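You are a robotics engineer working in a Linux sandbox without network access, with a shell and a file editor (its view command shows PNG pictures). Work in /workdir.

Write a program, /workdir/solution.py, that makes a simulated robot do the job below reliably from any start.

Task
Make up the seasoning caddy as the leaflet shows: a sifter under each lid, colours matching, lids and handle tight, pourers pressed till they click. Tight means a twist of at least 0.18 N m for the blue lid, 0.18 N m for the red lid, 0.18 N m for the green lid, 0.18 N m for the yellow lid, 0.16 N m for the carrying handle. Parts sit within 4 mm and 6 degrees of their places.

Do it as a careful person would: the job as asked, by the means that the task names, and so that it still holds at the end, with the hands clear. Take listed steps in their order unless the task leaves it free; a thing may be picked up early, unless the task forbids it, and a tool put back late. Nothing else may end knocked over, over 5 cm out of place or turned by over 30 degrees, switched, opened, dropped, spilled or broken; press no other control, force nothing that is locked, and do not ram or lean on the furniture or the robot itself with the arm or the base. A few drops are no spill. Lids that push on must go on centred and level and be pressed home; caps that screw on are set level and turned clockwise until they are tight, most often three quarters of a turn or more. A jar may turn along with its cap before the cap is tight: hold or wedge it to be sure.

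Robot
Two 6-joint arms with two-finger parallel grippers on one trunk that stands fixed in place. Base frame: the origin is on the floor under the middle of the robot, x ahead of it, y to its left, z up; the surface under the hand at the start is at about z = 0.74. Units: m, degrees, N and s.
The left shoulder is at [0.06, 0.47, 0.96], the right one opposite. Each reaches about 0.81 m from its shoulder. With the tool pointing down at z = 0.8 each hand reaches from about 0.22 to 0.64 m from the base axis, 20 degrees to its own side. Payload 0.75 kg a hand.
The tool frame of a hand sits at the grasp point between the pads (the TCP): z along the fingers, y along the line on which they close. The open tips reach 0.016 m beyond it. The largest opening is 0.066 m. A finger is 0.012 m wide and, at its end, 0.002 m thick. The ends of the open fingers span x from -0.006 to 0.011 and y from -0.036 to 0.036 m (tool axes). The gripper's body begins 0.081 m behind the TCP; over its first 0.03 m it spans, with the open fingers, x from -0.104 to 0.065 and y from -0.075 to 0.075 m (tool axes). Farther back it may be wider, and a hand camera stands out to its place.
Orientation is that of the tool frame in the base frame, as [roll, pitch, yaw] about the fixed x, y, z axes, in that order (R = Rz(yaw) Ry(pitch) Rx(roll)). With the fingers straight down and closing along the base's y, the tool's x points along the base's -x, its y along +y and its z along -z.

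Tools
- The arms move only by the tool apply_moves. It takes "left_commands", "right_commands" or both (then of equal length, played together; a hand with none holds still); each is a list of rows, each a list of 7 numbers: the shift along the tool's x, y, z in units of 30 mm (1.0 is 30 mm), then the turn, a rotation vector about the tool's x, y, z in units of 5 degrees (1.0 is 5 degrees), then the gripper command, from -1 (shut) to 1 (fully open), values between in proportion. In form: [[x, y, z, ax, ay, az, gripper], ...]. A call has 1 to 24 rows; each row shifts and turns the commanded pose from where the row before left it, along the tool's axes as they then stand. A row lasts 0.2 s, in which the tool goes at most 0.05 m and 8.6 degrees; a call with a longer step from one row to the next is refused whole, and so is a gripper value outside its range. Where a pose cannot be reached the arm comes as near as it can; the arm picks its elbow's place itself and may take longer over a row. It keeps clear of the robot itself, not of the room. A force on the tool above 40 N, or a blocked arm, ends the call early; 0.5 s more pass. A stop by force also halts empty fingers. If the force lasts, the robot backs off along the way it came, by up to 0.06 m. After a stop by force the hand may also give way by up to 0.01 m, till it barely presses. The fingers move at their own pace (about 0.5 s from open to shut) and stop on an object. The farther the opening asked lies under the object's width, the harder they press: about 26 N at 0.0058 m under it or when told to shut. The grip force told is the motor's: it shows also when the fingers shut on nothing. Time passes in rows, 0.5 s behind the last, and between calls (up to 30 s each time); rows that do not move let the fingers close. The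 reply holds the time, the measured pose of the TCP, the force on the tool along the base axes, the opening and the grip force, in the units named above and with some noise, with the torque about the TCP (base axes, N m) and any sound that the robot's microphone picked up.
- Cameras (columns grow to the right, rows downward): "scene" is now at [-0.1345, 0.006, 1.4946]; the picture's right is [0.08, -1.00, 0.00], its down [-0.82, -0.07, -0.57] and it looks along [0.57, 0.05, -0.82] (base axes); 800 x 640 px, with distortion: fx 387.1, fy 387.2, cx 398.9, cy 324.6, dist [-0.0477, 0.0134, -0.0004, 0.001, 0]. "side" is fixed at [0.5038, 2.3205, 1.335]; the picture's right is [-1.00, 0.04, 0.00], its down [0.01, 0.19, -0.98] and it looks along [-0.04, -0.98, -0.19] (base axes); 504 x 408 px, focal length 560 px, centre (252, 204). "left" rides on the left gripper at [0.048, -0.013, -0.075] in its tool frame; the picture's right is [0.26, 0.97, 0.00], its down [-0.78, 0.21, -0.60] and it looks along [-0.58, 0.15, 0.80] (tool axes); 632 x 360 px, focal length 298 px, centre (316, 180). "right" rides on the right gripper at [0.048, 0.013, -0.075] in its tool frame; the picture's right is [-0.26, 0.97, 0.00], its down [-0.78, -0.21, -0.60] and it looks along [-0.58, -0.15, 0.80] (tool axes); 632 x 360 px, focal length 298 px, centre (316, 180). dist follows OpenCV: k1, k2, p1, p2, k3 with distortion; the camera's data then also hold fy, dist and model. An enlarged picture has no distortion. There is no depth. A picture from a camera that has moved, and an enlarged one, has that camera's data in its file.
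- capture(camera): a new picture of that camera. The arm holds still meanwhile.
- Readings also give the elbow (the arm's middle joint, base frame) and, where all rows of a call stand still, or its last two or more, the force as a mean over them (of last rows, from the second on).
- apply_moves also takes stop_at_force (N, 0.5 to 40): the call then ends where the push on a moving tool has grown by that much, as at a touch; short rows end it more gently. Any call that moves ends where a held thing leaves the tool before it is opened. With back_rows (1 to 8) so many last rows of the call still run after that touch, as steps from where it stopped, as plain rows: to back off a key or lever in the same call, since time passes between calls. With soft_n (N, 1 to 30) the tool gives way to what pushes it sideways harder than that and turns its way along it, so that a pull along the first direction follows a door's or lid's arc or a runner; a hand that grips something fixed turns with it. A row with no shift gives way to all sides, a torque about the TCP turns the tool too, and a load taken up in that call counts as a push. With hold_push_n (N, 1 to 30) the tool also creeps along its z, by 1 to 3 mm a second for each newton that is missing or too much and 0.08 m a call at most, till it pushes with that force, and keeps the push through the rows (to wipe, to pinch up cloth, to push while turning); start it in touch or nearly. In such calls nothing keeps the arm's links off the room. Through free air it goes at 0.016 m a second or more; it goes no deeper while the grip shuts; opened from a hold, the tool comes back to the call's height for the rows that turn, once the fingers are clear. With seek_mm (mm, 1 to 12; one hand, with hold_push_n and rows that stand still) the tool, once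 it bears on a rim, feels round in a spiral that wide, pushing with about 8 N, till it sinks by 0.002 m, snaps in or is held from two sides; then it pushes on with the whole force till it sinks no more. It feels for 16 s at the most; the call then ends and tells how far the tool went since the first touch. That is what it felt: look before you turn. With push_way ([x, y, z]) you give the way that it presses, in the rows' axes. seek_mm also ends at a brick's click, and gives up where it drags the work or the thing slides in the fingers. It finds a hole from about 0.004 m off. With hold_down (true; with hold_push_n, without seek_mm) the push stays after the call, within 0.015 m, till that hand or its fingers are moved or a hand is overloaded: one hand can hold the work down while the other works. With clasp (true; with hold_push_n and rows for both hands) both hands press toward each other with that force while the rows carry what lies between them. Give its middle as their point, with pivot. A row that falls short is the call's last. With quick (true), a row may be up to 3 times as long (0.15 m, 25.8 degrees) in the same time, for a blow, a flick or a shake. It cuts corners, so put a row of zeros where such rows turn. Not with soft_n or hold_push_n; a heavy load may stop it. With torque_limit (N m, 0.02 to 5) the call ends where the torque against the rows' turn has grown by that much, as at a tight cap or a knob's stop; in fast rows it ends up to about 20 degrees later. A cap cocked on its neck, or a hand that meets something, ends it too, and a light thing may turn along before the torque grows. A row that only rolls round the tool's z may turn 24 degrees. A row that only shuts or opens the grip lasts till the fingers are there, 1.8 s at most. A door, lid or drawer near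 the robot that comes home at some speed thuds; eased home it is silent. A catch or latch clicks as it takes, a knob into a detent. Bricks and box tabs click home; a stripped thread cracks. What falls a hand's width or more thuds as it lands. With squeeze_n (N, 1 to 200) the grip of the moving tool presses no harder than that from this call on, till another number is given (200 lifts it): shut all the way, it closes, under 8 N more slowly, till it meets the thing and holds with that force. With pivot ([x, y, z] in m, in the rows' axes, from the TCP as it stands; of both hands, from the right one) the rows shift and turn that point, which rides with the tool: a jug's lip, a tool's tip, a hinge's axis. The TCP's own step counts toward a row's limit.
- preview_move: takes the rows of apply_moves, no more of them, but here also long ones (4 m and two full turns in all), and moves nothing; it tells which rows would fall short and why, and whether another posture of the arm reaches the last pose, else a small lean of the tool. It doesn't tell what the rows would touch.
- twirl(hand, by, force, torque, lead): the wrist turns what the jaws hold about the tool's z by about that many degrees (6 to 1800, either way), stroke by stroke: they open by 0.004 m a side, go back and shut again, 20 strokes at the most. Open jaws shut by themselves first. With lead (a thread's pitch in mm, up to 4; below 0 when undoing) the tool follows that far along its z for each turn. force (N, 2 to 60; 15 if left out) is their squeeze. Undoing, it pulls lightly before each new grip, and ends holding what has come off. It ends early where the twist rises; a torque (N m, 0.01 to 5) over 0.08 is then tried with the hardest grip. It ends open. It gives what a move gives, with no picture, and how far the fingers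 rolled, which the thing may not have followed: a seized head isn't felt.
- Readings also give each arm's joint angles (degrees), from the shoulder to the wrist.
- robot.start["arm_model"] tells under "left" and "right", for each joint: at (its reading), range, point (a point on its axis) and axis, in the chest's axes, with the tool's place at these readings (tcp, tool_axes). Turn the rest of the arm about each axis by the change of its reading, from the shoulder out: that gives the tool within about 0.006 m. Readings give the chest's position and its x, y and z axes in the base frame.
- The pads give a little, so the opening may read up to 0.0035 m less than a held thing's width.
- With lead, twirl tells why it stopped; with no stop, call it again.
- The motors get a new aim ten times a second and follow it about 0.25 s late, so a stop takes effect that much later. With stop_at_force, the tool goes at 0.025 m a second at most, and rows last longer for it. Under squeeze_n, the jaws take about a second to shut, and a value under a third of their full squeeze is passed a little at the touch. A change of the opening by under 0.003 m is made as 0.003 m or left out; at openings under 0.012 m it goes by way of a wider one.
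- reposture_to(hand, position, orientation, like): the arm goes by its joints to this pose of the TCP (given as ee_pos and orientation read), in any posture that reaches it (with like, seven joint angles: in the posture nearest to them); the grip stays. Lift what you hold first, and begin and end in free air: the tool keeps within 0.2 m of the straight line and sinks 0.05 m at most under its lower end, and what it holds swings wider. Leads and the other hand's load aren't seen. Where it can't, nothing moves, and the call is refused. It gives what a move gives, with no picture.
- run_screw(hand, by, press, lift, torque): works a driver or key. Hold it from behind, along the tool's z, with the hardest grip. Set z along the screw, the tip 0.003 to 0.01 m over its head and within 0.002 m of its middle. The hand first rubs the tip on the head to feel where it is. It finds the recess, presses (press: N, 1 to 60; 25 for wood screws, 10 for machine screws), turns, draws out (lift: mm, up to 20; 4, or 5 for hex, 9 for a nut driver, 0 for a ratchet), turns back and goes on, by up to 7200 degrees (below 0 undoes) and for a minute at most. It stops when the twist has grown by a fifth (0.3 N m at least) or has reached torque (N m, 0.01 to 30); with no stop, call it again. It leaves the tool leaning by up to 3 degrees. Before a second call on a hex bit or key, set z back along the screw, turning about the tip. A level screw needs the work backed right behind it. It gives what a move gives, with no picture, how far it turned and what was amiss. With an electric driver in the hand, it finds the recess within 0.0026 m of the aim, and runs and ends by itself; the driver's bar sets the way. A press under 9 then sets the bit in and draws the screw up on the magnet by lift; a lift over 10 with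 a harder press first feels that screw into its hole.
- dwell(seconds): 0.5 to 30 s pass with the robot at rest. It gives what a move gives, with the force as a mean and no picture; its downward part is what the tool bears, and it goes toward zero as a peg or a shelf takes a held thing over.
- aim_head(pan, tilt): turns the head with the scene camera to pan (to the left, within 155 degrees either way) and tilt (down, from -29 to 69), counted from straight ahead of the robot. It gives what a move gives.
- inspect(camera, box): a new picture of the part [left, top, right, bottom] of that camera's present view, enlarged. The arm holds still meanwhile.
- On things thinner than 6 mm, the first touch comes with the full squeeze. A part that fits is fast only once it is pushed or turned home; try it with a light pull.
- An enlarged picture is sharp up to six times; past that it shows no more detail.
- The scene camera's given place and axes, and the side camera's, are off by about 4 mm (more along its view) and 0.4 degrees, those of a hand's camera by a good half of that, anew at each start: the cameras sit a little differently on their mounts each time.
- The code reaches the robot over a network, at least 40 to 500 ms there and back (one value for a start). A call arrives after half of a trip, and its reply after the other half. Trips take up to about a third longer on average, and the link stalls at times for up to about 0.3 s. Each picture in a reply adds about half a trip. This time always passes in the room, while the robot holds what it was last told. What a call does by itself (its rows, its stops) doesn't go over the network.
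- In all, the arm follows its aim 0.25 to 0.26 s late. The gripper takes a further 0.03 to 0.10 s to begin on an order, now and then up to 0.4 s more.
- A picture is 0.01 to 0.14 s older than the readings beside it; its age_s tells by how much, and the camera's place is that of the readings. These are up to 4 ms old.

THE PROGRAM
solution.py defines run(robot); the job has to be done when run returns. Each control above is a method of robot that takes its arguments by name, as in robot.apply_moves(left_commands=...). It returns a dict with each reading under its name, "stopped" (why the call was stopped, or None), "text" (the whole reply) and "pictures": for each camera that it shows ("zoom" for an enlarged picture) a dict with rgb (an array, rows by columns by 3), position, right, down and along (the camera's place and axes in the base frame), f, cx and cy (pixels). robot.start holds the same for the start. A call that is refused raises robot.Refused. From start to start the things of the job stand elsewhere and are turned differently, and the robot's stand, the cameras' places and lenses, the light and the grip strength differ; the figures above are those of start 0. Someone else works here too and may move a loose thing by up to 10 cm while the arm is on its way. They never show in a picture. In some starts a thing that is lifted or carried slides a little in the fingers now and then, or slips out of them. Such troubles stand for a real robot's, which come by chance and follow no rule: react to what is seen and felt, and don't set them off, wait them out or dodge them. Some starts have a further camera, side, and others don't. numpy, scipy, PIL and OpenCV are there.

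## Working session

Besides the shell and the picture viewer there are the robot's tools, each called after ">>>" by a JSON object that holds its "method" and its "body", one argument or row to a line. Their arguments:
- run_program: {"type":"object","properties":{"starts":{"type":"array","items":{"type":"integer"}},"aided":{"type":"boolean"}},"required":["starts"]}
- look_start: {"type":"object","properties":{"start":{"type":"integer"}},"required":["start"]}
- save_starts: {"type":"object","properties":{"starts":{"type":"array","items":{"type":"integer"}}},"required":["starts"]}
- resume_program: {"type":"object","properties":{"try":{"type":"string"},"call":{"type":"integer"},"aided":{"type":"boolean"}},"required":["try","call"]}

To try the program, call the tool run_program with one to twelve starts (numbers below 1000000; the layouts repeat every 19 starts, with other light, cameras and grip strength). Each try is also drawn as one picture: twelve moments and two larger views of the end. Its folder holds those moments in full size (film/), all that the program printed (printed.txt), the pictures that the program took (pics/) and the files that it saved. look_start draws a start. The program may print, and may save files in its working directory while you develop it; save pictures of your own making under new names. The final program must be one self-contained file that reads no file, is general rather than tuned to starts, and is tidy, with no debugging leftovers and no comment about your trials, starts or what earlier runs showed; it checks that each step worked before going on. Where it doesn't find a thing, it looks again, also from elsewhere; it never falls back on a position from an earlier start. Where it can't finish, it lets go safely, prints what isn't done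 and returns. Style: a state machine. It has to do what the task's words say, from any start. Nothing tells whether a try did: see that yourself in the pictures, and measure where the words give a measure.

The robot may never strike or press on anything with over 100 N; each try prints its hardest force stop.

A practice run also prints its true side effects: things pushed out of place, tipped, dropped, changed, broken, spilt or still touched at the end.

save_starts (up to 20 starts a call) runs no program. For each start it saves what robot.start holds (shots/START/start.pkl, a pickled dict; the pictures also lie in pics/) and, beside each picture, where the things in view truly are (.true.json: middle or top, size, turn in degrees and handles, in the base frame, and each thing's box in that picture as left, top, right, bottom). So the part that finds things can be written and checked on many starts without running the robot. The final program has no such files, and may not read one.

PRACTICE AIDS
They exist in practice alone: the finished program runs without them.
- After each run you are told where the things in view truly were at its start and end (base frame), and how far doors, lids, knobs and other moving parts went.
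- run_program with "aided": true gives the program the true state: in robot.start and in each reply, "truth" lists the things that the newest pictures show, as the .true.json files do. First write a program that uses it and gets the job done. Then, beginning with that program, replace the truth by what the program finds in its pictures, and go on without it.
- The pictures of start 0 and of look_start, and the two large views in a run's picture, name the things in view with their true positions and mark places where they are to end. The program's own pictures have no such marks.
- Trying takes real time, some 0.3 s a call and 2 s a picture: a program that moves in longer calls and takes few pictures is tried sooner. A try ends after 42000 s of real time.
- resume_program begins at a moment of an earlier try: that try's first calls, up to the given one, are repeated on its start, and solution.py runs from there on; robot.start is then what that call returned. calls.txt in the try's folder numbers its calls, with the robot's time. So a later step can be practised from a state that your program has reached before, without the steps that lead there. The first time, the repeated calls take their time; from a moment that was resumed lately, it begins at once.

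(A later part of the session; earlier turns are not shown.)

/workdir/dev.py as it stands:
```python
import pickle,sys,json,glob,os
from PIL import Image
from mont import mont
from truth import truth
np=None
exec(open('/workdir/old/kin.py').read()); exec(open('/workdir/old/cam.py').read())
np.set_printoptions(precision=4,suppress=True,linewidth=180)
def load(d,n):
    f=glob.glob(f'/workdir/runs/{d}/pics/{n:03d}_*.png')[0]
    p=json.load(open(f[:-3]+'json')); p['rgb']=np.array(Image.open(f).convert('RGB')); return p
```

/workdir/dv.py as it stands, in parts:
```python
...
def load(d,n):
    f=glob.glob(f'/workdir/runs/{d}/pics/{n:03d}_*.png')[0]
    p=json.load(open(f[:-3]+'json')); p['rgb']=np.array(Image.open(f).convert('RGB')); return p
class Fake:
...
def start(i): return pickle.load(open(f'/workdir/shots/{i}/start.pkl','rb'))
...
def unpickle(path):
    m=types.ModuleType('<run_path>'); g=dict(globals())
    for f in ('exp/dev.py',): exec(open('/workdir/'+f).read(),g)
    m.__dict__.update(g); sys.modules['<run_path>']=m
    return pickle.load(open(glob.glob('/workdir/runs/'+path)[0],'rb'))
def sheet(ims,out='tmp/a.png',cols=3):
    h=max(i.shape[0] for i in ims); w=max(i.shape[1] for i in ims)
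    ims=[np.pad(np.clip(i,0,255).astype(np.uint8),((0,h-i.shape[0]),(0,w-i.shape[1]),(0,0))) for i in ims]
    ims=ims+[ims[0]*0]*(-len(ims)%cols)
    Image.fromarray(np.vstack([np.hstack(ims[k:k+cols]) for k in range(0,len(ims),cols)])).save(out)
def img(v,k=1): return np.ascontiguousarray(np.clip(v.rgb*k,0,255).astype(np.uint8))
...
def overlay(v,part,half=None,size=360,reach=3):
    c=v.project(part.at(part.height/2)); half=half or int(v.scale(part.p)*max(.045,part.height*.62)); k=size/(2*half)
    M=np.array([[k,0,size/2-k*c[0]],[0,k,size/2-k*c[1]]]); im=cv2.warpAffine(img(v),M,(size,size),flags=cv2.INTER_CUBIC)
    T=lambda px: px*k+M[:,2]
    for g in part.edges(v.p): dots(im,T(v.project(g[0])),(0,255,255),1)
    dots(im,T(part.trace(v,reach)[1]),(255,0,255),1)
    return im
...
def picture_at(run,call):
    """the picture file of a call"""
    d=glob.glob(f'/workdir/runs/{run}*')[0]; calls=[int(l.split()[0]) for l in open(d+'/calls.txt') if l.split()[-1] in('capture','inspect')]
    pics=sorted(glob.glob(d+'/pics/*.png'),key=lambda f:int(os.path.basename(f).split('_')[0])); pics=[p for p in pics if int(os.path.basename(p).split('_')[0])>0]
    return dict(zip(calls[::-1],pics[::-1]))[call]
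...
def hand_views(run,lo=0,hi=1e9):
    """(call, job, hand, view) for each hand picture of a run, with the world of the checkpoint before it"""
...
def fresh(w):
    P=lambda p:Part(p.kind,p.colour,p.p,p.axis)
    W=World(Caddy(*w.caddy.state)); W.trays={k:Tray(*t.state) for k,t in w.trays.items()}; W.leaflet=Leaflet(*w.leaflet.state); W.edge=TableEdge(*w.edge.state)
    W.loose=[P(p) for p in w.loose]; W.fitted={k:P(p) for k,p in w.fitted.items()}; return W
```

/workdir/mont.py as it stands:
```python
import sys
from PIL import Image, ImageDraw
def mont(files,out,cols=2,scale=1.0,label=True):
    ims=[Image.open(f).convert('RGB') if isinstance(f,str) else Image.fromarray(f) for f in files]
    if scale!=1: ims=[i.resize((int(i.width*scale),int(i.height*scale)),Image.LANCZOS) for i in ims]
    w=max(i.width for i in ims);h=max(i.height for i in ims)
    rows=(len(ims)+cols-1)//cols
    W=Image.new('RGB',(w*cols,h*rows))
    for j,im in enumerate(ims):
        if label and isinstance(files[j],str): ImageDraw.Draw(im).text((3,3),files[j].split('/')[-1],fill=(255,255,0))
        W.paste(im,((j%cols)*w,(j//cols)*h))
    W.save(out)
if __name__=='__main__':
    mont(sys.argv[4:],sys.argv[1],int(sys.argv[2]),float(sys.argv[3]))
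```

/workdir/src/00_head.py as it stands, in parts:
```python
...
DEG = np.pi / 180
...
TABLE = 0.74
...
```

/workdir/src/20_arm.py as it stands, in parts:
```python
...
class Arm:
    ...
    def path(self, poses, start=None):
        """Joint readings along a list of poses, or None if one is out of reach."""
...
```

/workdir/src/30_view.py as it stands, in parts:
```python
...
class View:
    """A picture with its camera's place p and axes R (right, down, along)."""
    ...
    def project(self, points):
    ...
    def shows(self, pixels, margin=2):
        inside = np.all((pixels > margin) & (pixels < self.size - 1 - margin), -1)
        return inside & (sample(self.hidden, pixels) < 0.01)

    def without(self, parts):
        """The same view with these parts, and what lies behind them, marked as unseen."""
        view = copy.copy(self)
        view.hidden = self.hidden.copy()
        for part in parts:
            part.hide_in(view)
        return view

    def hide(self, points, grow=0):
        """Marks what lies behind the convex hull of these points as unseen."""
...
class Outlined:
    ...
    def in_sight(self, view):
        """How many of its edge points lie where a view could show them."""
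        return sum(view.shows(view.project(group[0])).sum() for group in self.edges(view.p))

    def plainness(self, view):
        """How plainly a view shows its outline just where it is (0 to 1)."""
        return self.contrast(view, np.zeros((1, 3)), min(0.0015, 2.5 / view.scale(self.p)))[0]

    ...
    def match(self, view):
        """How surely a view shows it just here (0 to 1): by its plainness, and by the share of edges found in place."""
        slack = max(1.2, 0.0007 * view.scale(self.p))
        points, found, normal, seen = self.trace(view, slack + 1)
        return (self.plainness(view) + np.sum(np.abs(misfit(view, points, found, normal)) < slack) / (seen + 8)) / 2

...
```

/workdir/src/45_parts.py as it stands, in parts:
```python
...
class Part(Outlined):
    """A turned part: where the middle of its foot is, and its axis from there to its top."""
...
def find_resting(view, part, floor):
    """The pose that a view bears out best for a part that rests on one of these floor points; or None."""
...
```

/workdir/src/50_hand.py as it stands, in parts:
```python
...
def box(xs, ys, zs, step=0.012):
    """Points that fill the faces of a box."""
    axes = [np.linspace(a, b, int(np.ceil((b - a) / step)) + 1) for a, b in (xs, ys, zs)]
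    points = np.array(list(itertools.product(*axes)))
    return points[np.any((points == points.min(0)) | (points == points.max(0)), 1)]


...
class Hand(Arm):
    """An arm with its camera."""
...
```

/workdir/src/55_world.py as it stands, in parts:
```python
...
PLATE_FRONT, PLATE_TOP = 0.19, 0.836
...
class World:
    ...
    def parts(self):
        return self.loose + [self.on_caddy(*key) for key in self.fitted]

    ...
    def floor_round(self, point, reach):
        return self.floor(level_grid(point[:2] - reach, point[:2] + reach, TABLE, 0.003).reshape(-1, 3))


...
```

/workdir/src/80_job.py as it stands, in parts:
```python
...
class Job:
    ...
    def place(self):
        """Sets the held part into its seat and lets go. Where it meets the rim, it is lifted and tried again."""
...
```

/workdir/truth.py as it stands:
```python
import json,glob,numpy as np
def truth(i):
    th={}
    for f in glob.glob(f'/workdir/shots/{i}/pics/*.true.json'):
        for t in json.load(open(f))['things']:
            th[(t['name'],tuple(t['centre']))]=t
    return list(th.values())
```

```bash
cd /workdir && grep -l "left the tool\|has left the" runs/*/dev.log runs/*/printed.txt 2>/dev/null | sed 's/\/[a-z.]*$//' | sort -u | while read d; do echo $d: $(grep -h "TROUBLE.*\(left the tool\|has left the\)" $d/dev.log | cut -c1-110 | head -4); done; ls runs | awk -F_ '{print $1}' | uniq -c | tail -22 | tr '\n' ' '; echo; ls runs/048_start63/pics | wc -l; ls runs/048_start63/pics | sed -n '60,100p' | tr '\n' ' '; cat dv.py
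```

```text
runs/046_start44: [105 245s] TROUBLE fetch blue jar the left hand was stopped: stopped in row 2 (left hand): the held thing left
runs/047_start40: [781 1611s] TROUBLE place black cruet the left hand was stopped: stopped in row 4 (left hand): the held thing
runs/048_start63: [107 242s] TROUBLE place blue jar the left hand was stopped: stopped in row 11 (left hand): the held thing lef
      9 027       2 028       1 029       1 030       1 031       1 032       1 033       1 034       1 035       1 036       1 037       1 038       1 039       1 040       1 041       1 042       1 043       4 044       4 045       4 046       8 047       6 048 
230
069_left.png 080_zoom.json 080_zoom.png 081_zoom.json 081_zoom.png 085_left.json 085_left.png 099_zoom.json 099_zoom.png 100_zoom.json 100_zoom.png 104_left.json 104_left.png 118_zoom.json 118_zoom.png 119_zoom.json 119_zoom.png 122_left.json 122_left.png 140_zoom.json 140_zoom.png 141_zoom.json 141_zoom.png 143_zoom.json 143_zoom.png 147_left.json 147_left.png 149_left.json 149_left.png 151_left.json 151_left.png 153_left.json 153_left.png 155_left.json 155_left.png 158_left.json 158_left.png 160_left.json 160_left.png 162_left.json 162_left.png import pickle,sys,json,glob,os,time
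from PIL import Image
from mont import mont
from truth import truth
for _f in sorted(glob.glob('/workdir/src/*.py')): exec(compile(open(_f).read(),_f,'exec'))
np.set_printoptions(precision=4,suppress=True,linewidth=180)
def load(d,n):
    f=glob.glob(f'/workdir/runs/{d}/pics/{n:03d}_*.png')[0]
    p=json.load(open(f[:-3]+'json')); p['rgb']=np.array(Image.open(f).convert('RGB')); return p
class Fake:
    def __init__(s,start): s.start=start
def start(i): return pickle.load(open(f'/workdir/shots/{i}/start.pkl','rb'))
def dots(im,px,col=(255,0,255),r=0):
    for u in np.asarray(px).reshape(-1,2):
        if np.all(np.abs(u)<5000): cv2.circle(im,(int(round(u[0])),int(round(u[1]))),r,col,-1)
    return im

import types
def unpickle(path):
    m=types.ModuleType('<run_path>'); g=dict(globals())
    for f in ('exp/dev.py',): exec(open('/workdir/'+f).read(),g)
    m.__dict__.update(g); sys.modules['<run_path>']=m
    return pickle.load(open(glob.glob('/workdir/runs/'+path)[0],'rb'))
def sheet(ims,out='tmp/a.png',cols=3):
    h=max(i.shape[0] for i in ims); w=max(i.shape[1] for i in ims)
    ims=[np.pad(np.clip(i,0,255).astype(np.uint8),((0,h-i.shape[0]),(0,w-i.shape[1]),(0,0))) for i in ims]
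    ims=ims+[ims[0]*0]*(-len(ims)%cols)
    Image.fromarray(np.vstack([np.hstack(ims[k:k+cols]) for k in range(0,len(ims),cols)])).save(out)
def img(v,k=1): return np.ascontiguousarray(np.clip(v.rgb*k,0,255).astype(np.uint8))
def plane(v,o,u,w,ur,wr,mm=4,k=1,grid=10):
    """resample view on the plane o+a*u+b*w (mm ranges), with a grid"""
    a=np.arange(ur[0],ur[1],1/mm); b=np.arange(wr[1],wr[0],-1/mm)
    P=o+(a[None,:,None]*u+b[:,None,None]*w)*1e-3
    im=np.ascontiguousarray(np.clip(sample(v.rgb,v.project(P))*k,0,255).astype(np.uint8))
    for x in range(-300,300,grid):
        for y in range(-300,300,grid):
            c=(int(round((x-ur[0])*mm)),int(round((wr[1]-y)*mm))); cv2.circle(im,c,2 if x==0 or y==0 else 1,(255,0,255) if (x%50 and y%50) else (0,255,255),-1)
    return im
def overlay(v,part,half=None,size=360,reach=3):
    c=v.project(part.at(part.height/2)); half=half or int(v.scale(part.p)*max(.045,part.height*.62)); k=size/(2*half)
    M=np.array([[k,0,size/2-k*c[0]],[0,k,size/2-k*c[1]]]); im=cv2.warpAffine(img(v),M,(size,size),flags=cv2.INTER_CUBIC)
    T=lambda px: px*k+M[:,2]
    for g in part.edges(v.p): dots(im,T(v.project(g[0])),(0,255,255),1)
    dots(im,T(part.trace(v,reach)[1]),(255,0,255),1)
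    return im
def survey(i): return pickle.load(open(glob.glob(f'/workdir/runs/02[67]_start{19+i}/log.pkl')[0],'rb'))
def views_of(i,true=False):
    """survey views of layout i, corrected on the caddy"""
    L=survey(i); pic=L['scene']
    v=View(pic,gain=ROOM_GREY/np.median(pic['rgb'].reshape(-1,3),0))
    cad,sc=search_caddy(v,np.array([.47,.07]),0.25,np.arange(0,360,3)*DEG); gain=BAMBOO/cad.colour(v)
    z=View(L['middle'],gain=gain); cad,sh=fit_board(z,cad,(0.008,0.006,0.004,0.002))
    if true:
        t=[t for t in L['truth'] if 'caddy' in t['name']][0]; z0=z; c2=Caddy(*t['centre'][:2],cad.yaw)
        z2,e,sh2=register(z.moved(np.r_[0,0,0,c2.p-cad.p],cad.p),c2); cad=c2
    else: z2,e,sh2=register(z,cad)
    out={}
    for k in ('scene','left','middle','right'):
        out[k]=w=View(L[k],gain=gain); w.p=z2.p; w.R=z2.R
    return out,cad,L['truth'],sh2
def world_of(i):
    d=pickle.load(open('/workdir/tmp/worlds.pkl','rb'))[i]
    w=World(Caddy(*d['caddy'])); w.trays={k:Tray(*s) for k,s in d['trays'].items()}; w.leaflet=Leaflet(*d['leaflet']); w.edge=TableEdge(*d['edge'])
    w.loose=[Part(*p) for p in d['loose']]
    return w,[Hand(Fake(start(i)),n) for n in ('left','right')]
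def plot(w,path=(),size=1.6):
    r=Relief(w); im=np.uint8(np.clip((r.grown[0]-.735)*2500,0,255))[:420,150:750][::-1,::-1]
    im=np.ascontiguousarray(cv2.cvtColor(im,cv2.COLOR_GRAY2RGB))
    T=lambda p: np.int32(np.stack([599-((p[...,1]+.9)/.002-150),419-p[...,0]/.002],-1))
    cv2.polylines(im,[T(np.array([w.edge.at(0,-.6),w.edge.at(0,.6)]))],False,(0,0,255),1)
    for k,c in enumerate(path):
        if k%4==0 or k==len(path)-1: cv2.polylines(im,[T(np.array([c.at(x,y) for x,y in((.15,.075),(-.15,.075),(-.15,-.075),(.15,-.075))]))],True,(255,0,0) if k==len(path)-1 else (0,160,0),1)
    if path: dots(im,T(np.array([path[-1].site(n) for n in SPICES])),(255,255,0),3)
    return im[:340]
def follows(run):
    f=open(glob.glob(f'/workdir/runs/{run}*/follow.pkl')[0],'rb'); L=[]
    while True:
        try: L.append(pickle.load(f))
        except EOFError: return L
def hand_view(run,ck,hand,png):
    """the view of a hand at a checkpoint, from a saved picture"""
    job=unpickle(f'{run}*/ck_{ck}.pkl'); h=[h for h in job.hands if h.name==hand][0]
    f=glob.glob(f'/workdir/runs/{run}*/pics/{png}')[0]; p=json.load(open(f[:-3]+'json')); p['rgb']=np.array(Image.open(f).convert('RGB'))
    v=View(p,h.camera(),h.gain); h.hide_fingers(v); return job,h,v

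def kept(path):
    d=unpickle(path[len('/workdir/runs/'):] if path.startswith('/') else path); v=d['view']
    raw=cv2.imdecode(v.raw,1); w=View.__new__(View); w.__dict__.update(v.__dict__); w.raw=raw; w.rgb=raw*np.float32(d['gain'])
    w.hidden=np.float32(np.unpackbits(v.hidden)[:raw.shape[0]*raw.shape[1]].reshape(raw.shape[:2])); d['view']=w
    for k,p in d.items():
        if type(p).__name__=='Part': d[k]=Part(p.kind,p.colour,p.p,p.axis)
    return d
def picture_at(run,call):
    """the picture file of a call"""
    d=glob.glob(f'/workdir/runs/{run}*')[0]; calls=[int(l.split()[0]) for l in open(d+'/calls.txt') if l.split()[-1] in('capture','inspect')]
    pics=sorted(glob.glob(d+'/pics/*.png'),key=lambda f:int(os.path.basename(f).split('_')[0])); pics=[p for p in pics if int(os.path.basename(p).split('_')[0])>0]
    return dict(zip(calls[::-1],pics[::-1]))[call]
def load_view(run,ck,call,hand):
    """held part at the place checkpoint ck, view at a later call"""
    job=unpickle(f'{run}*/ck_{ck}.pkl'); h=[h for h in job.hands if h.name==hand][0]
    f=picture_at(run,call); p=json.load(open(f[:-3]+'json')); p['rgb']=np.array(Image.open(f).convert('RGB'))
    h.q=[x for x in follows(run) if x['n']<call and x['hand']==hand][-1]['q']
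    class R:
        def capture(s,camera): return dict(pictures={camera:p})
    H=Hand.__new__(Hand); H.__dict__.update(h.__dict__); H.robot=R(); H.held=Part(h.held.kind,h.held.colour,h.held.p,h.held.axis)
    return job,H,H.look()
def hand_views(run,lo=0,hi=1e9):
    """(call, job, hand, view) for each hand picture of a run, with the world of the checkpoint before it"""
    d=glob.glob(f'/workdir/runs/{run}*')[0]; calls=[int(l.split()[0]) for l in open(d+'/calls.txt') if l.split()[-1] in('capture','inspect')]
    pics=sorted(glob.glob(d+'/pics/*.png'),key=lambda f:int(os.path.basename(f).split('_')[0])); pics=[p for p in pics if int(os.path.basename(p).split('_')[0])>0]
    cks=sorted(int(f.split('_')[-1][:-4]) for f in glob.glob(d+'/ck_*.pkl')); F=follows(run); cur=None
    for n,f in sorted(zip(calls[::-1],pics[::-1])):
        name=f.split('_')[-1][:-4]
        if name not in('left','right') or n<cks[0] or not lo<=n<=hi: continue
        ck=max(c for c in cks if c<n)
        if ck!=cur: job=unpickle(f'{run}*/ck_{ck}.pkl'); cur=ck
        h=[h for h in job.hands if h.name==name][0]; p=json.load(open(f[:-3]+'json')); p['rgb']=np.array(Image.open(f).convert('RGB'))
        H=Hand.__new__(Hand); H.__dict__.update(h.__dict__); last=[x for x in F if x['n']<n and x['hand']==name][-1]; H.q=last['q']
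        H.robot=types.SimpleNamespace(capture=lambda camera:dict(pictures={camera:p}))
        H.held=h.held and last['held'] and Part(h.held.kind,h.held.colour,h.held.p,h.held.axis); H.width=h.width if H.held else OPEN
        yield n,fresh(job.world),H,H.look()
def fresh(w):
    P=lambda p:Part(p.kind,p.colour,p.p,p.axis)
    W=World(Caddy(*w.caddy.state)); W.trays={k:Tray(*t.state) for k,t in w.trays.items()}; W.leaflet=Leaflet(*w.leaflet.state); W.edge=TableEdge(*w.edge.state)
    W.loose=[P(p) for p in w.loose]; W.fitted={k:P(p) for k,p in w.fitted.items()}; return W
```

```bash
cd /workdir && cat src/30_view.py; cat > t60.py <<'EOF'
from dv import *
run='048_start63'
ims=[]
f=picture_at(run,118); print(f); im=np.array(Image.open(f).convert('RGB')); print(im.shape); ims.append(im)
best=[]
for n,w,H,v in hand_views(run,118,157):
    u=v.project(np.array([.465,.222,.763])); 
    if v.shows(u): best.append((n,u,img(v))); print(n,H.name,u)
ims=[cv2.resize(ims[0],None,fx=700/ims[0].shape[0],fy=700/ims[0].shape[0])]
side=np.vstack([cv2.resize(np.pad(b[2],((60,60),(60,60),(0,0)))[int(b[1][1]):int(b[1][1])+120,int(b[1][0]):int(b[1][0])+120],(350,350),interpolation=cv2.INTER_CUBIC) for b in best[:2]])
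Image.fromarray(np.hstack([ims[0],side])).save('tmp/a.png')
EOF
python3 t60.py
```

```text
# ---------------------------------------------------------------- pictures

class View:
    """A picture with its camera's place p and axes R (right, down, along)."""

    def __init__(self, picture, pose=None, gain=(1, 1, 1)):
        self.raw = np.asarray(picture["rgb"])
        self.rgb = self.raw.astype(np.float32) * np.float32(gain)
        self.size = np.array(self.raw.shape[1::-1])
        self.focal = np.array([picture["f"], picture.get("fy", picture["f"])], float)
        self.centre = np.array([picture["cx"], picture["cy"]], float) - 0.5
        self.dist = picture.get("dist")
        u, _, vt = np.linalg.svd(np.array([picture["right"], picture["down"], picture["along"]], float).T)
        self.p, self.R = pose or (np.array(picture["position"], float), u @ vt)
        self.hidden = np.zeros(self.raw.shape[:2], np.float32)

    def moved(self, x, about):
        """The same picture, its camera turned by x[:3] about a point and shifted by x[3:]."""
        view, turn = copy.copy(self), rot(x[:3])
        view.p, view.R = about + turn @ (self.p - about) + x[3:], turn @ self.R
        return view

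    def project(self, points):
        d = (np.asarray(points, float) - self.p) @ self.R
        n = d[..., :2] / np.maximum(d[..., 2:], 1e-3)
        if self.dist is not None:
            k1, k2, p1, p2, k3 = self.dist
            x, y = n[..., 0], n[..., 1]
            r2 = np.minimum(x * x + y * y, 4.0)
            g = 1 + r2 * (k1 + r2 * (k2 + r2 * k3))
            n = np.stack([x * g + 2 * p1 * x * y + p2 * (r2 + 2 * x * x),
                          y * g + 2 * p2 * x * y + p1 * (r2 + 2 * y * y)], -1)
        return n * self.focal + self.centre

    def ray(self, pixels):
        n = (np.asarray(pixels, float) - self.centre) / self.focal
        if self.dist is not None:
            n = cv2.undistortPoints(n.reshape(-1, 1, 2), np.eye(3), np.array(self.dist, float)).reshape(n.shape)
        return np.concatenate([n, np.ones_like(n[..., :1])], -1) @ self.R.T

    def on_level(self, pixels, z):
        """The points at height z that these pixels show."""
        d = self.ray(pixels)
        return self.p + d * ((z - self.p[2]) / d[..., 2])[..., None]

    def scale(self, point):
        """Pixels to the metre at this point."""
        return self.focal[0] / max((point - self.p) @ self.R[:, 2], 0.02)

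    def shows(self, pixels, margin=2):
        inside = np.all((pixels > margin) & (pixels < self.size - 1 - margin), -1)
        return inside & (sample(self.hidden, pixels) < 0.01)

    def without(self, parts):
        """The same view with these parts, and what lies behind them, marked as unseen."""
        view = copy.copy(self)
        view.hidden = self.hidden.copy()
        for part in parts:
            part.hide_in(view)
        return view

    def hide(self, points, grow=0):
        """Marks what lies behind the convex hull of these points as unseen."""
        points = points[(points - self.p) @ self.R[:, 2] > 0.01]
        if len(points) < 3:
            return
        pixels = np.clip(self.project(points), -5000, 5000).astype(np.int32)
        hull = cv2.convexHull(pixels)
        cv2.fillConvexPoly(self.hidden, hull, 1.0)
        if grow:
            cv2.polylines(self.hidden, [hull], True, 1.0, 2 * int(grow) + 1)


def sample(image, pixels):
    """The image's values at these pixels, interpolated."""
    pixels = np.asarray(pixels, np.float32)
    shape = pixels.shape[:-1]
    count = int(np.prod(shape))
    flat = np.zeros((-(-max(count, 1) // 1024) * 1024, 2), np.float32)
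    flat[:count] = pixels.reshape(-1, 2)
    out = cv2.remap(image, flat.reshape(-1, 1024, 2), None, cv2.INTER_LINEAR, borderMode=cv2.BORDER_REPLICATE)
    return out.reshape(len(flat), -1)[:count].reshape(shape + image.shape[2:])


def blur(image, sigma):
    return cv2.GaussianBlur(image, (0, 0), sigma)


def chroma(rgb):
    """Colour apart from brightness: red against green, and yellow against blue."""
    r, g, b = np.moveaxis(np.asarray(rgb, np.float32), -1, 0)
    total = r + g + b + 30
    return np.stack([(r - g) / total, (0.5 * (r + g) - b) / total], -1)


def level_grid(low, high, z, cell):
    """Points of a level rectangle, x down its rows and y along them."""
    x, y = np.meshgrid(np.arange(low[0], high[0], cell), np.arange(low[1], high[1], cell), indexing="ij")
    return np.stack([x, y, np.full_like(x, z)], -1)


def edge_normals(view, points, inward, along):
    """Unit steps in the picture across edges that run along `along`, to the side of inward."""
    start = view.project(points)
    normal = unit(view.project(points + 1e-4 * along) - start)[:, ::-1] * [1, -1]
    return normal * np.where(np.sum((view.project(points + 1e-4 * inward) - start) * normal, 1) < 0, -1, 1)[:, None]


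def trace(view, points, inward, along, reach, colour):
    """Looks for an edge across each point, within reach pixels.

    The edges run along `along`, and inward points to the side that has this colour.
    Returns the pixels found, the edges' normals, which points found an edge and which were in sight.
    """
    start, normal = view.project(points), edge_normals(view, points, inward, along)
    tangent = normal[:, ::-1] * [1, -1]
    steps = np.arange(-np.ceil(reach) - 3, np.ceil(reach) + 3.01, 0.5)
    grid = start[:, None] + normal[:, None] * steps[:, None]
    colours = sum(sample(view.rgb, grid + k * tangent[:, None]) for k in (-1.5, -0.5, 0.5, 1.5)) / 4
    colours = cv2.GaussianBlur(colours, (7, 1), 1.2, sigmaY=0.01)
    slope = norm(colours[:, 6:-4] - colours[:, 4:-6])
    steps = steps[5:-5]
    score = slope * np.exp(-0.5 * (steps / reach) ** 2) * outline_rating(colour, colours[:, 10:], colours[:, :-10])
    score[:, [0, -1]] = 0
    score[:, 1:-1] *= (slope[:, 1:-1] >= slope[:, 2:]) & (slope[:, 1:-1] >= slope[:, :-2])
    rows, best = np.arange(len(points)), np.clip(score.argmax(1), 1, len(steps) - 2)
    a, b, c = (slope[rows, best + k] for k in (-1, 0, 1))
    shift = np.clip(0.25 * (a - c) / np.minimum(a - 2 * b + c, -1e-6), -0.25, 0.25)
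    found = start + normal * (steps[best] + shift)[:, None]
    seen = view.shows(start) & view.shows(found + 2 * normal) & view.shows(found - 2 * normal)
    return found, normal, seen & (score[rows, best] > 2.5), seen


def misfit(view, points, found, normal):
    """How many pixels each point lies off the edge that was found for it."""
    return np.sum((view.project(points) - found) * normal, 1)


# ---------------------------------------------------------------- colours and outlines

# Each paint with the faintest tint and the leeway in hue, in degrees, that are taken for it.
Paint = namedtuple("Paint", "rgb faintest leeway")
PAINT = {"blue": Paint((55, 95, 170), 0.06, 26), "red": Paint((180, 55, 50), 0.08, 15),
         "green": Paint((70, 135, 75), 0.04, 40), "yellow": Paint((210, 175, 55), 0.09, 13),
         "orange": Paint((200, 110, 45), 0.11, 13), "wood": Paint((160, 125, 75), 0.06, 13)}
BAMBOO = np.array([165.0, 143.0, 111.0])
ROOM_GREY = np.array([112.0, 115.0, 118.0])
# The contrast that is put down for an edge out of sight.
UNSEEN = 0.25


def likeness(rgb, colour):
    """How much these pixels look like a colour, from 0 to 1."""
    tint, light = chroma(rgb), np.mean(rgb, -1)
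    if colour != "bamboo" and colour not in PAINT:
        grey = np.clip((0.1 - norm(tint)) / 0.04, 0, 1)
        return np.float32(grey * np.clip((95 - light) / 30, 0, 1) if colour == "black" else grey)
    own = chroma(BAMBOO if colour == "bamboo" else PAINT[colour].rgb)
    along, across = tint @ unit(own), tint @ unit(own[::-1] * [1, -1])
    if colour == "bamboo":
        # In the shade the wood's tint grows stronger.
        off = along - norm(own)
        return np.float32(np.exp(-0.5 * np.hypot(off / np.where(off > 0, 0.06, 0.04), across / 0.035) ** 3))
    strength = np.clip(along / PAINT[colour].faintest - 1, 0, 1)
    return np.float32(strength * np.exp(-0.5 * (np.arctan2(across, along) / (PAINT[colour].leeway * DEG)) ** 4))


def outline_rating(colour, inner, outer):
    """How well the colours on both sides of an edge suit the outline of a piece of this colour."""
    own = likeness(inner, colour)
    if colour in PAINT:
        return own * (1.15 - likeness(outer, colour))
    if colour == "white":
        return own * (np.min(inner, -1) > np.min(outer, -1))
    if colour == "black":
        return own * (np.mean(inner, -1) < np.mean(outer, -1))
    if colour == "steel":
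        return 0.6 + 0.4 * own
    if colour == "cream":
        yellower = np.clip((chroma(inner) - chroma(outer))[..., 1] / 0.02, 0, 1)
        return own * (yellower + (np.mean(inner, -1) > np.mean(outer, -1))) / 2
    return own


class Outlined:
    """A thing that is made out by its edges.

    Its edges(eye) lists what an eye sees of them, as (points, way into the piece, way along the edge, colour).
    """

    def trace(self, view, reach):
        """Its edge points that a view shows, with the pixels and normals found, and how many were in sight."""
        results, seen = [(np.zeros((0, 3)), np.zeros((0, 2)), np.zeros((0, 2)))], 0
        for points, inward, along, colour in self.edges(view.p):
            found, normal, good, in_sight = trace(view, points, inward, along, reach, colour)
            results.append((points[good], found[good], normal[good]))
            seen += in_sight.sum()
        return (*(np.concatenate(column) for column in zip(*results)), seen)

    def in_sight(self, view):
        """How many of its edge points lie where a view could show them."""
        return sum(view.shows(view.project(group[0])).sum() for group in self.edges(view.p))

    def plainness(self, view):
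        """How plainly a view shows its outline just where it is (0 to 1)."""
        return self.contrast(view, np.zeros((1, 3)), min(0.0015, 2.5 / view.scale(self.p)))[0]

    def clarity(self, view):
        """Like plainness, but for just those of its edges that are in sight."""
        count = sum(len(group[0]) for group in self.edges(view.p))
        return UNSEEN + (self.plainness(view) - UNSEEN) * count / (self.in_sight(view) + 8)

    def match(self, view):
        """How surely a view shows it just here (0 to 1): by its plainness, and by the share of edges found in place."""
        slack = max(1.2, 0.0007 * view.scale(self.p))
        points, found, normal, seen = self.trace(view, slack + 1)
        return (self.plainness(view) + np.sum(np.abs(misfit(view, points, found, normal)) < slack) / (seen + 8)) / 2

    def contrast(self, view, shifts, width, stride=1):
        """How plainly a view shows its outline, this wide, with the thing moved by each of these shifts (0 to 1)."""
        total, count = np.zeros(len(shifts)), 0
        for *group, colour in self.edges(view.p):
            points, inward, along = (column[::stride] for column in group)
            pixels = view.project(points + shifts[:, None])
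            across = max(1.5, width * view.scale(points[0])) * edge_normals(view, points, inward, along)
            inner, outer = (sample(view.rgb, pixels + way * across) for way in (1, -1))
            plain = np.minimum(norm(inner - outer) / 35, 1) * np.minimum(outline_rating(colour, inner, outer), 1)
            total += np.where(view.shows(pixels), plain, UNSEEN).sum(1)
            count += len(points)
        return total / max(count, 1)


def search(view, poses, reach, step, stride=1, plane=np.eye(3)):
    """The best match in a view among these poses of a thing, and its contrast.

    Each pose is shifted within reach along the first two axes of plane.
    """
    reach = np.broadcast_to(reach, 2)
    shifts = level_grid(-reach, reach + 1e-6, 0, step).reshape(-1, 3) @ plane.T
    scores = np.array([pose.contrast(view, shifts, 0.8 * step, stride) for pose in poses])
    k, j = np.unravel_index(scores.argmax(), scores.shape)
    return poses[k].shifted(shifts[j]), scores[k, j]
/workdir/runs/048_start63/pics/143_zoom.png
(640, 800, 3)
121 left [515.5  112.94]
125 left [348.16 230.57]
127 left [273.91  38.26]
140 right [339.29 286.32]
```

View /workdir/tmp/a.png

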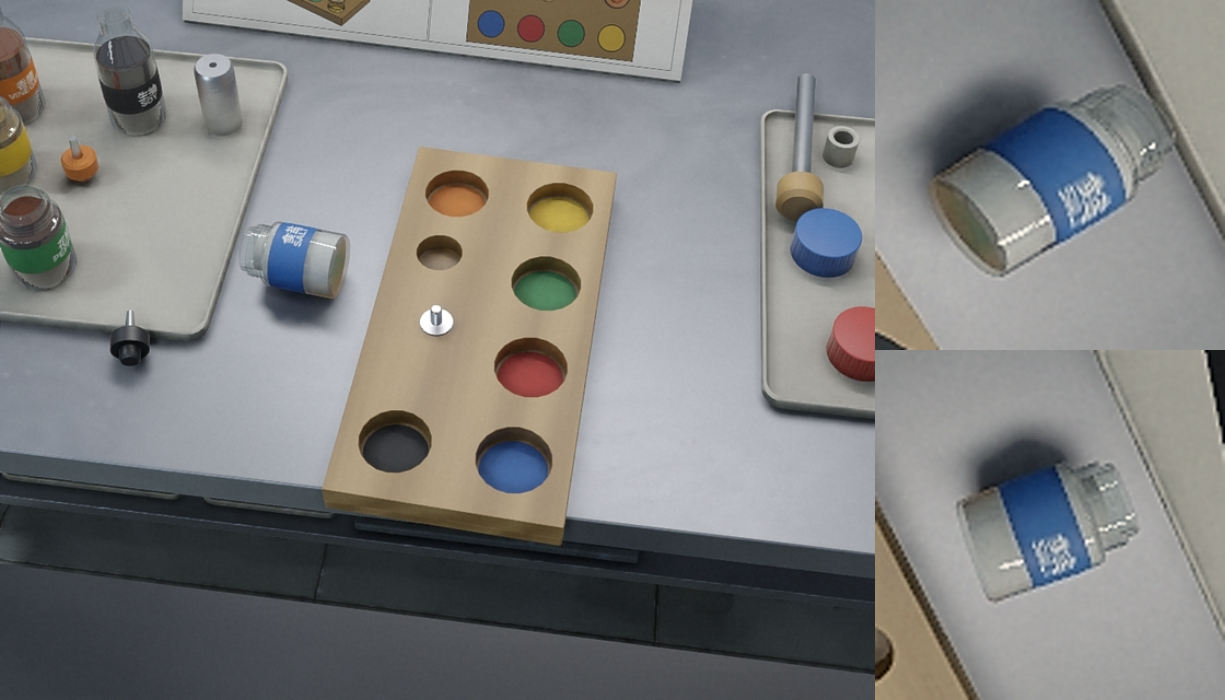

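```bash
cd /workdir && ls runs/048_start55 runs/048_start55/pics shots | tr '\n' ' '; cat > t61.py <<'EOF'
from dv import *
for i in range(19):
    s=start(i); print(i,*[(np.array(s[n+'_ee_pos']).round(2),np.array(s[n+'_joint angles']).round(0)) for n in('left','right')][0])
h=Hand(Fake(start(0)),'left'); print(h.rest/DEG)
run='048_start65'
job=unpickle(f'{run}*/ck_'+sorted(glob.glob(f'runs/{run}/ck_*'),key=os.path.getmtime)[-1].split('_')[-1]); w=fresh(job.world); print(w.edge.state,w.trays['left'].state)
ims=[]
for n,w,H,v in hand_views(run,135,180):
    u=v.project(np.array([.238,.428,.775]))
    if v.shows(u):
        print(n,H.name,u); view=v.without(w.parts())
        view.hide(np.vstack([w.edge.place(box((0, 0), (-1, 1), (0, 0), 0.1)),box((0, PLATE_FRONT), (-1, 1), (TABLE, PLATE_TOP), 0.1)]), 2)
        ims.append(np.clip(v.rgb*(1-.5*view.hidden[...,None]),0,255))
sheet(ims[:4],cols=2)
EOF
python3 t61.py; grep -n "red jar" runs/048_start65/dev.log | head -5 | cut -c1-150
```

```text
runs/048_start55: dev.log film film.png pics printed.txt solution.py  runs/048_start55/pics: 000_left.json 000_left.png 000_right.json 000_right.png 000_scene.json 000_scene.png 000_side.json 000_side.png  shots: 0 1 10 11 12 13 14 15 16 17 18 2 3 4 5 6 7 8 9 0 [0.35 0.02 0.95] [57. 42.  0. 46.  0. 93. 57.]
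1 [0.32 0.15 1.03] [51. 11.  0. 82.  0. 89. 50.]
2 [0.29 0.04 1.04] [62. 28.  0. 55.  0. 99. 62.]
3 [0.43 0.26 1.  ] [30. 14.  0. 83.  0. 84. 30.]
4 [0.31 0.17 1.09] [50.  7.  0. 76.  0. 98. 50.]
5 [0.35 0.04 0.95] [56. 35.  0. 58.  0. 88. 55.]
6 [0.28 0.08 1.08] [ 61.  20.   0.  60.   0. 102.  60.]
7 [0.28 0.05 1.06] [ 62.  27.   0.  53.   0. 102.  62.]
8 [0.35 0.01 0.95] [58. 45.  0. 40.  0. 96. 57.]
9 [0.34 0.09 1.03] [54. 25.  0. 60.  0. 96. 53.]
10 [0.38 0.18 0.99] [42. 15.  0. 83.  0. 83. 42.]
11 [0.33 0.12 1.02] [52. 18.  0. 74.  0. 90. 52.]
12 [0.38 0.17 0.96] [43. 19.  0. 83.  0. 78. 43.]
13 [ 0.35 -0.01  0.96] [ 59.  52.   0.  26.   0. 102.  58.]
14 [0.4  0.13 0.96] [46. 27.  0. 72.  0. 83. 45.]
15 [0.32 0.16 1.03] [50.  9.  0. 84.  0. 88. 50.]
16 [0.28 0.08 1.08] [ 61.  19.   0.  60.   0. 102.  60.]
17 [0.35 0.01 0.95] [57. 43.  0. 45.  0. 94. 57.]
18 [0.28 0.05 1.04] [62. 26.  0. 57.  0. 98. 62.]
[ 49.8517 -20.913  113.185    0.      87.7279  -0.1483]
[ 0.21 -0.04  0.  ] [0.44 0.28 0.  ]
161 left [332.84  36.57]
14:[93 190s] checkpoint fetch red jar 210MB
15:[96 205s]   refind red jar NONE
16:[96 205s] TROUBLE fetch red jar the left camera does not see it where it was
17:[96 205s] checkpoint recover red jar 210MB
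20:[107 217s] checkpoint fetch red jar 210MB
```

View /workdir/tmp/a.png

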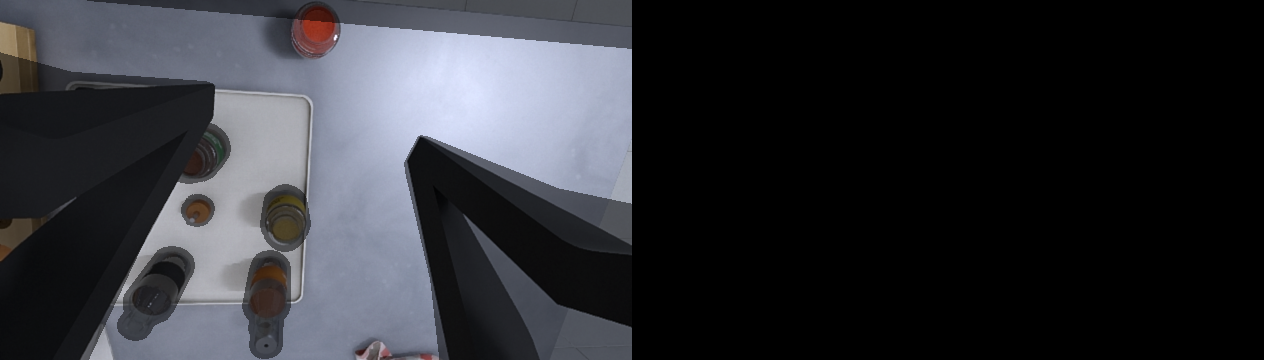

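>>> {"method": "save_starts", "body": {
  "starts": [55]
}}

```text
shots/55: start.pkl, pics/000_scene.true.json, pics/000_right.true.json, pics/000_left.true.json, pics/000_side.true.json
```

```bash
cd /workdir && cat > t62.py <<'EOF'
from dv import *
s=start(55)
for n in ('left','right'): print(n,s[n+'_ee_pos'],s[n+'_joint angles'],s[n+'_orientation'])
print(s['arm_model']['left'])
run='048_start65'
ims=[]
for c in (105,106,107):
    try: f=picture_at(run,c); ims.append(np.array(Image.open(f).convert('RGB'))[::2,::2])
    except KeyError: pass
ims.append(np.array(Image.open('shots/55/pics/000_scene.png').convert('RGB'))[::2,::2])
sheet(ims,cols=4)
EOF
python3 t62.py; grep -h "nothing moved" runs/*/printed.txt runs/*/dev.log | sort | uniq -c
```

```text
left [0.3519, 0.0199, 0.9793] [57.0, 41.5, 0.0, 42.1, 0.1, 97.9, 56.7] [178.8, -0.8, 179.7]
right [0.4069, -0.3221, 1.0531] [23.1, 4.1, 0.0, 86.3, 0.0, 90.8, 23.0] [-179.5, -1.0, 180.0]
{'at': [57.02, 41.51, 0.01, 42.06, 0.08, 97.9, 56.66], 'range': [[-175.0, 175.0], [-104.0, 70.0], [0.0, 0.0], [2.0, 178.0], [-175.0, 175.0], [-105.0, 126.0], [-175.0, 175.0]], 'point': [[0.06, 0.47, -0.048], [0.06, 0.47, 0.0], [0.06, 0.47, 0.0], [0.1925, 0.2658, 0.1852], [0.3007, 0.0991, 0.2076], [0.3548, 0.0157, 0.2188], [0.3532, 0.0179, 0.1141]], 'axis': [[0.0, 0.0, -1.0], [0.8388, 0.5444, 0.0], [0.0, 0.0, 0.0], [0.8388, 0.5444, 0.0], [-0.541, 0.8336, -0.1119], [0.8389, 0.5443, -0.0014], [0.0152, -0.0208, 0.9997]], 'slides': [False, False, False, False, False, False, False], 'tcp': [0.3519, 0.0199, 0.0191], 'tool_axes': [[-0.9999, 0.0054, 0.0145], [0.0057, 0.9998, 0.0207], [-0.0144, 0.0208, -0.9997]]}
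      1 [1 0s] TROUBLE set_up blue jar it found no way there; nothing moved
      1 blue jar: it found no way there; nothing moved
```

View /workdir/tmp/a.png

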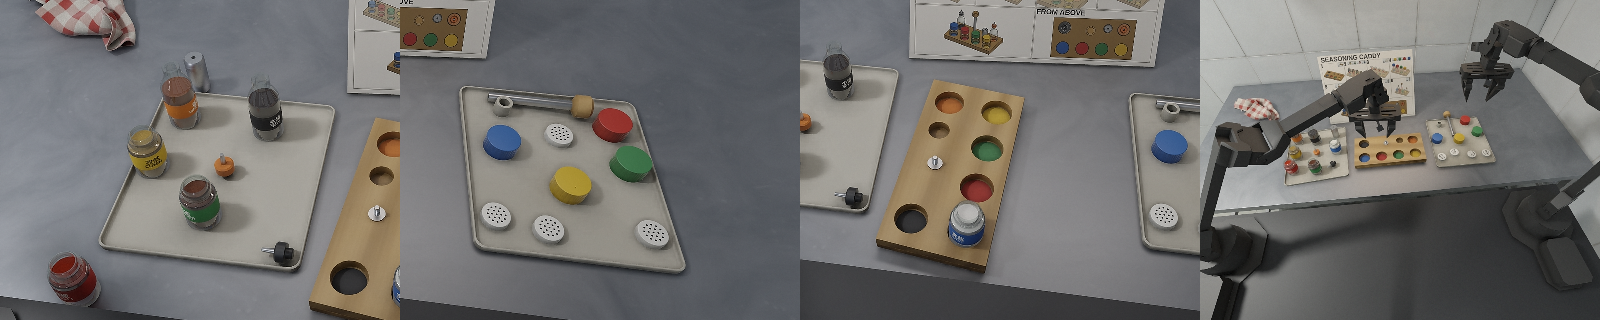

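```bash
cd /workdir && cat >> dv.py <<'EOF'
def tile_at(run,call,job):
    f=picture_at(run,call); p=json.load(open(f[:-3]+'json')); p['rgb']=np.array(Image.open(f).convert('RGB'))
    return View(p,job.eye.pose,job.eye.gain)
def last_job(run,call=1e9):
    cks=sorted(int(f.split('_')[-1][:-4]) for f in glob.glob(f'/workdir/runs/{run}*/ck_*.pkl'))
    return unpickle(f'{run}*/ck_{max(c for c in cks if c<=call)}.pkl')
def shade(v): 
    w=copy.copy(v); w.rgb=v.rgb*(1-.4*v.hidden[...,None]); return w
EOF
cat > t62.py <<'EOF'
from dv import *
run='048_start65'; job=last_job(run,107); w=fresh(job.world); v=tile_at(run,105,job)
np.set_printoptions(precision=4)
print(w.edge.state,w.trays['left'].state,w.caddy.state)
view=v.without(w.parts()); view.hide(np.vstack([w.edge.place(box((0, 0), (-1, 1), (0, 0), 0.1)),box((0, PLATE_FRONT), (-1, 1), (TABLE, PLATE_TOP), 0.1)]), 2)
part=Part('jar','red')
ims=[]
for vv in (view,v):
    f=find_resting(vv,part,w.floor_round(w.trays['left'].p,.25)); print(f.p,f.match(vv),f.plainness(vv),f.in_sight(vv)); ims.append(overlay(shade(vv),f))
    f=find_resting(vv,part,w.floor_round(np.array([.238,.42,.74]),.03)); print(f.p,f.match(vv),f.plainness(vv),f.in_sight(vv)); ims.append(overlay(shade(vv),f))
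sheet(ims,cols=4)
EOF
python3 t62.py
```

```text
[ 0.2149 -0.035   0.    ] [0.436 0.285 0.003] [0.3876 0.0385 6.1534]
[0.2337 0.4101 0.74  ] 0.4913358758997034 0.4493384184660735 23
[0.2337 0.4101 0.74  ] 0.49137946234809027 0.4494255913628472 23
[0.2338 0.4101 0.74  ] 0.7362419980686056 0.7789356090404369 54
[0.2338 0.4101 0.74  ] 0.7362419980686056 0.7789356090404369 54
```

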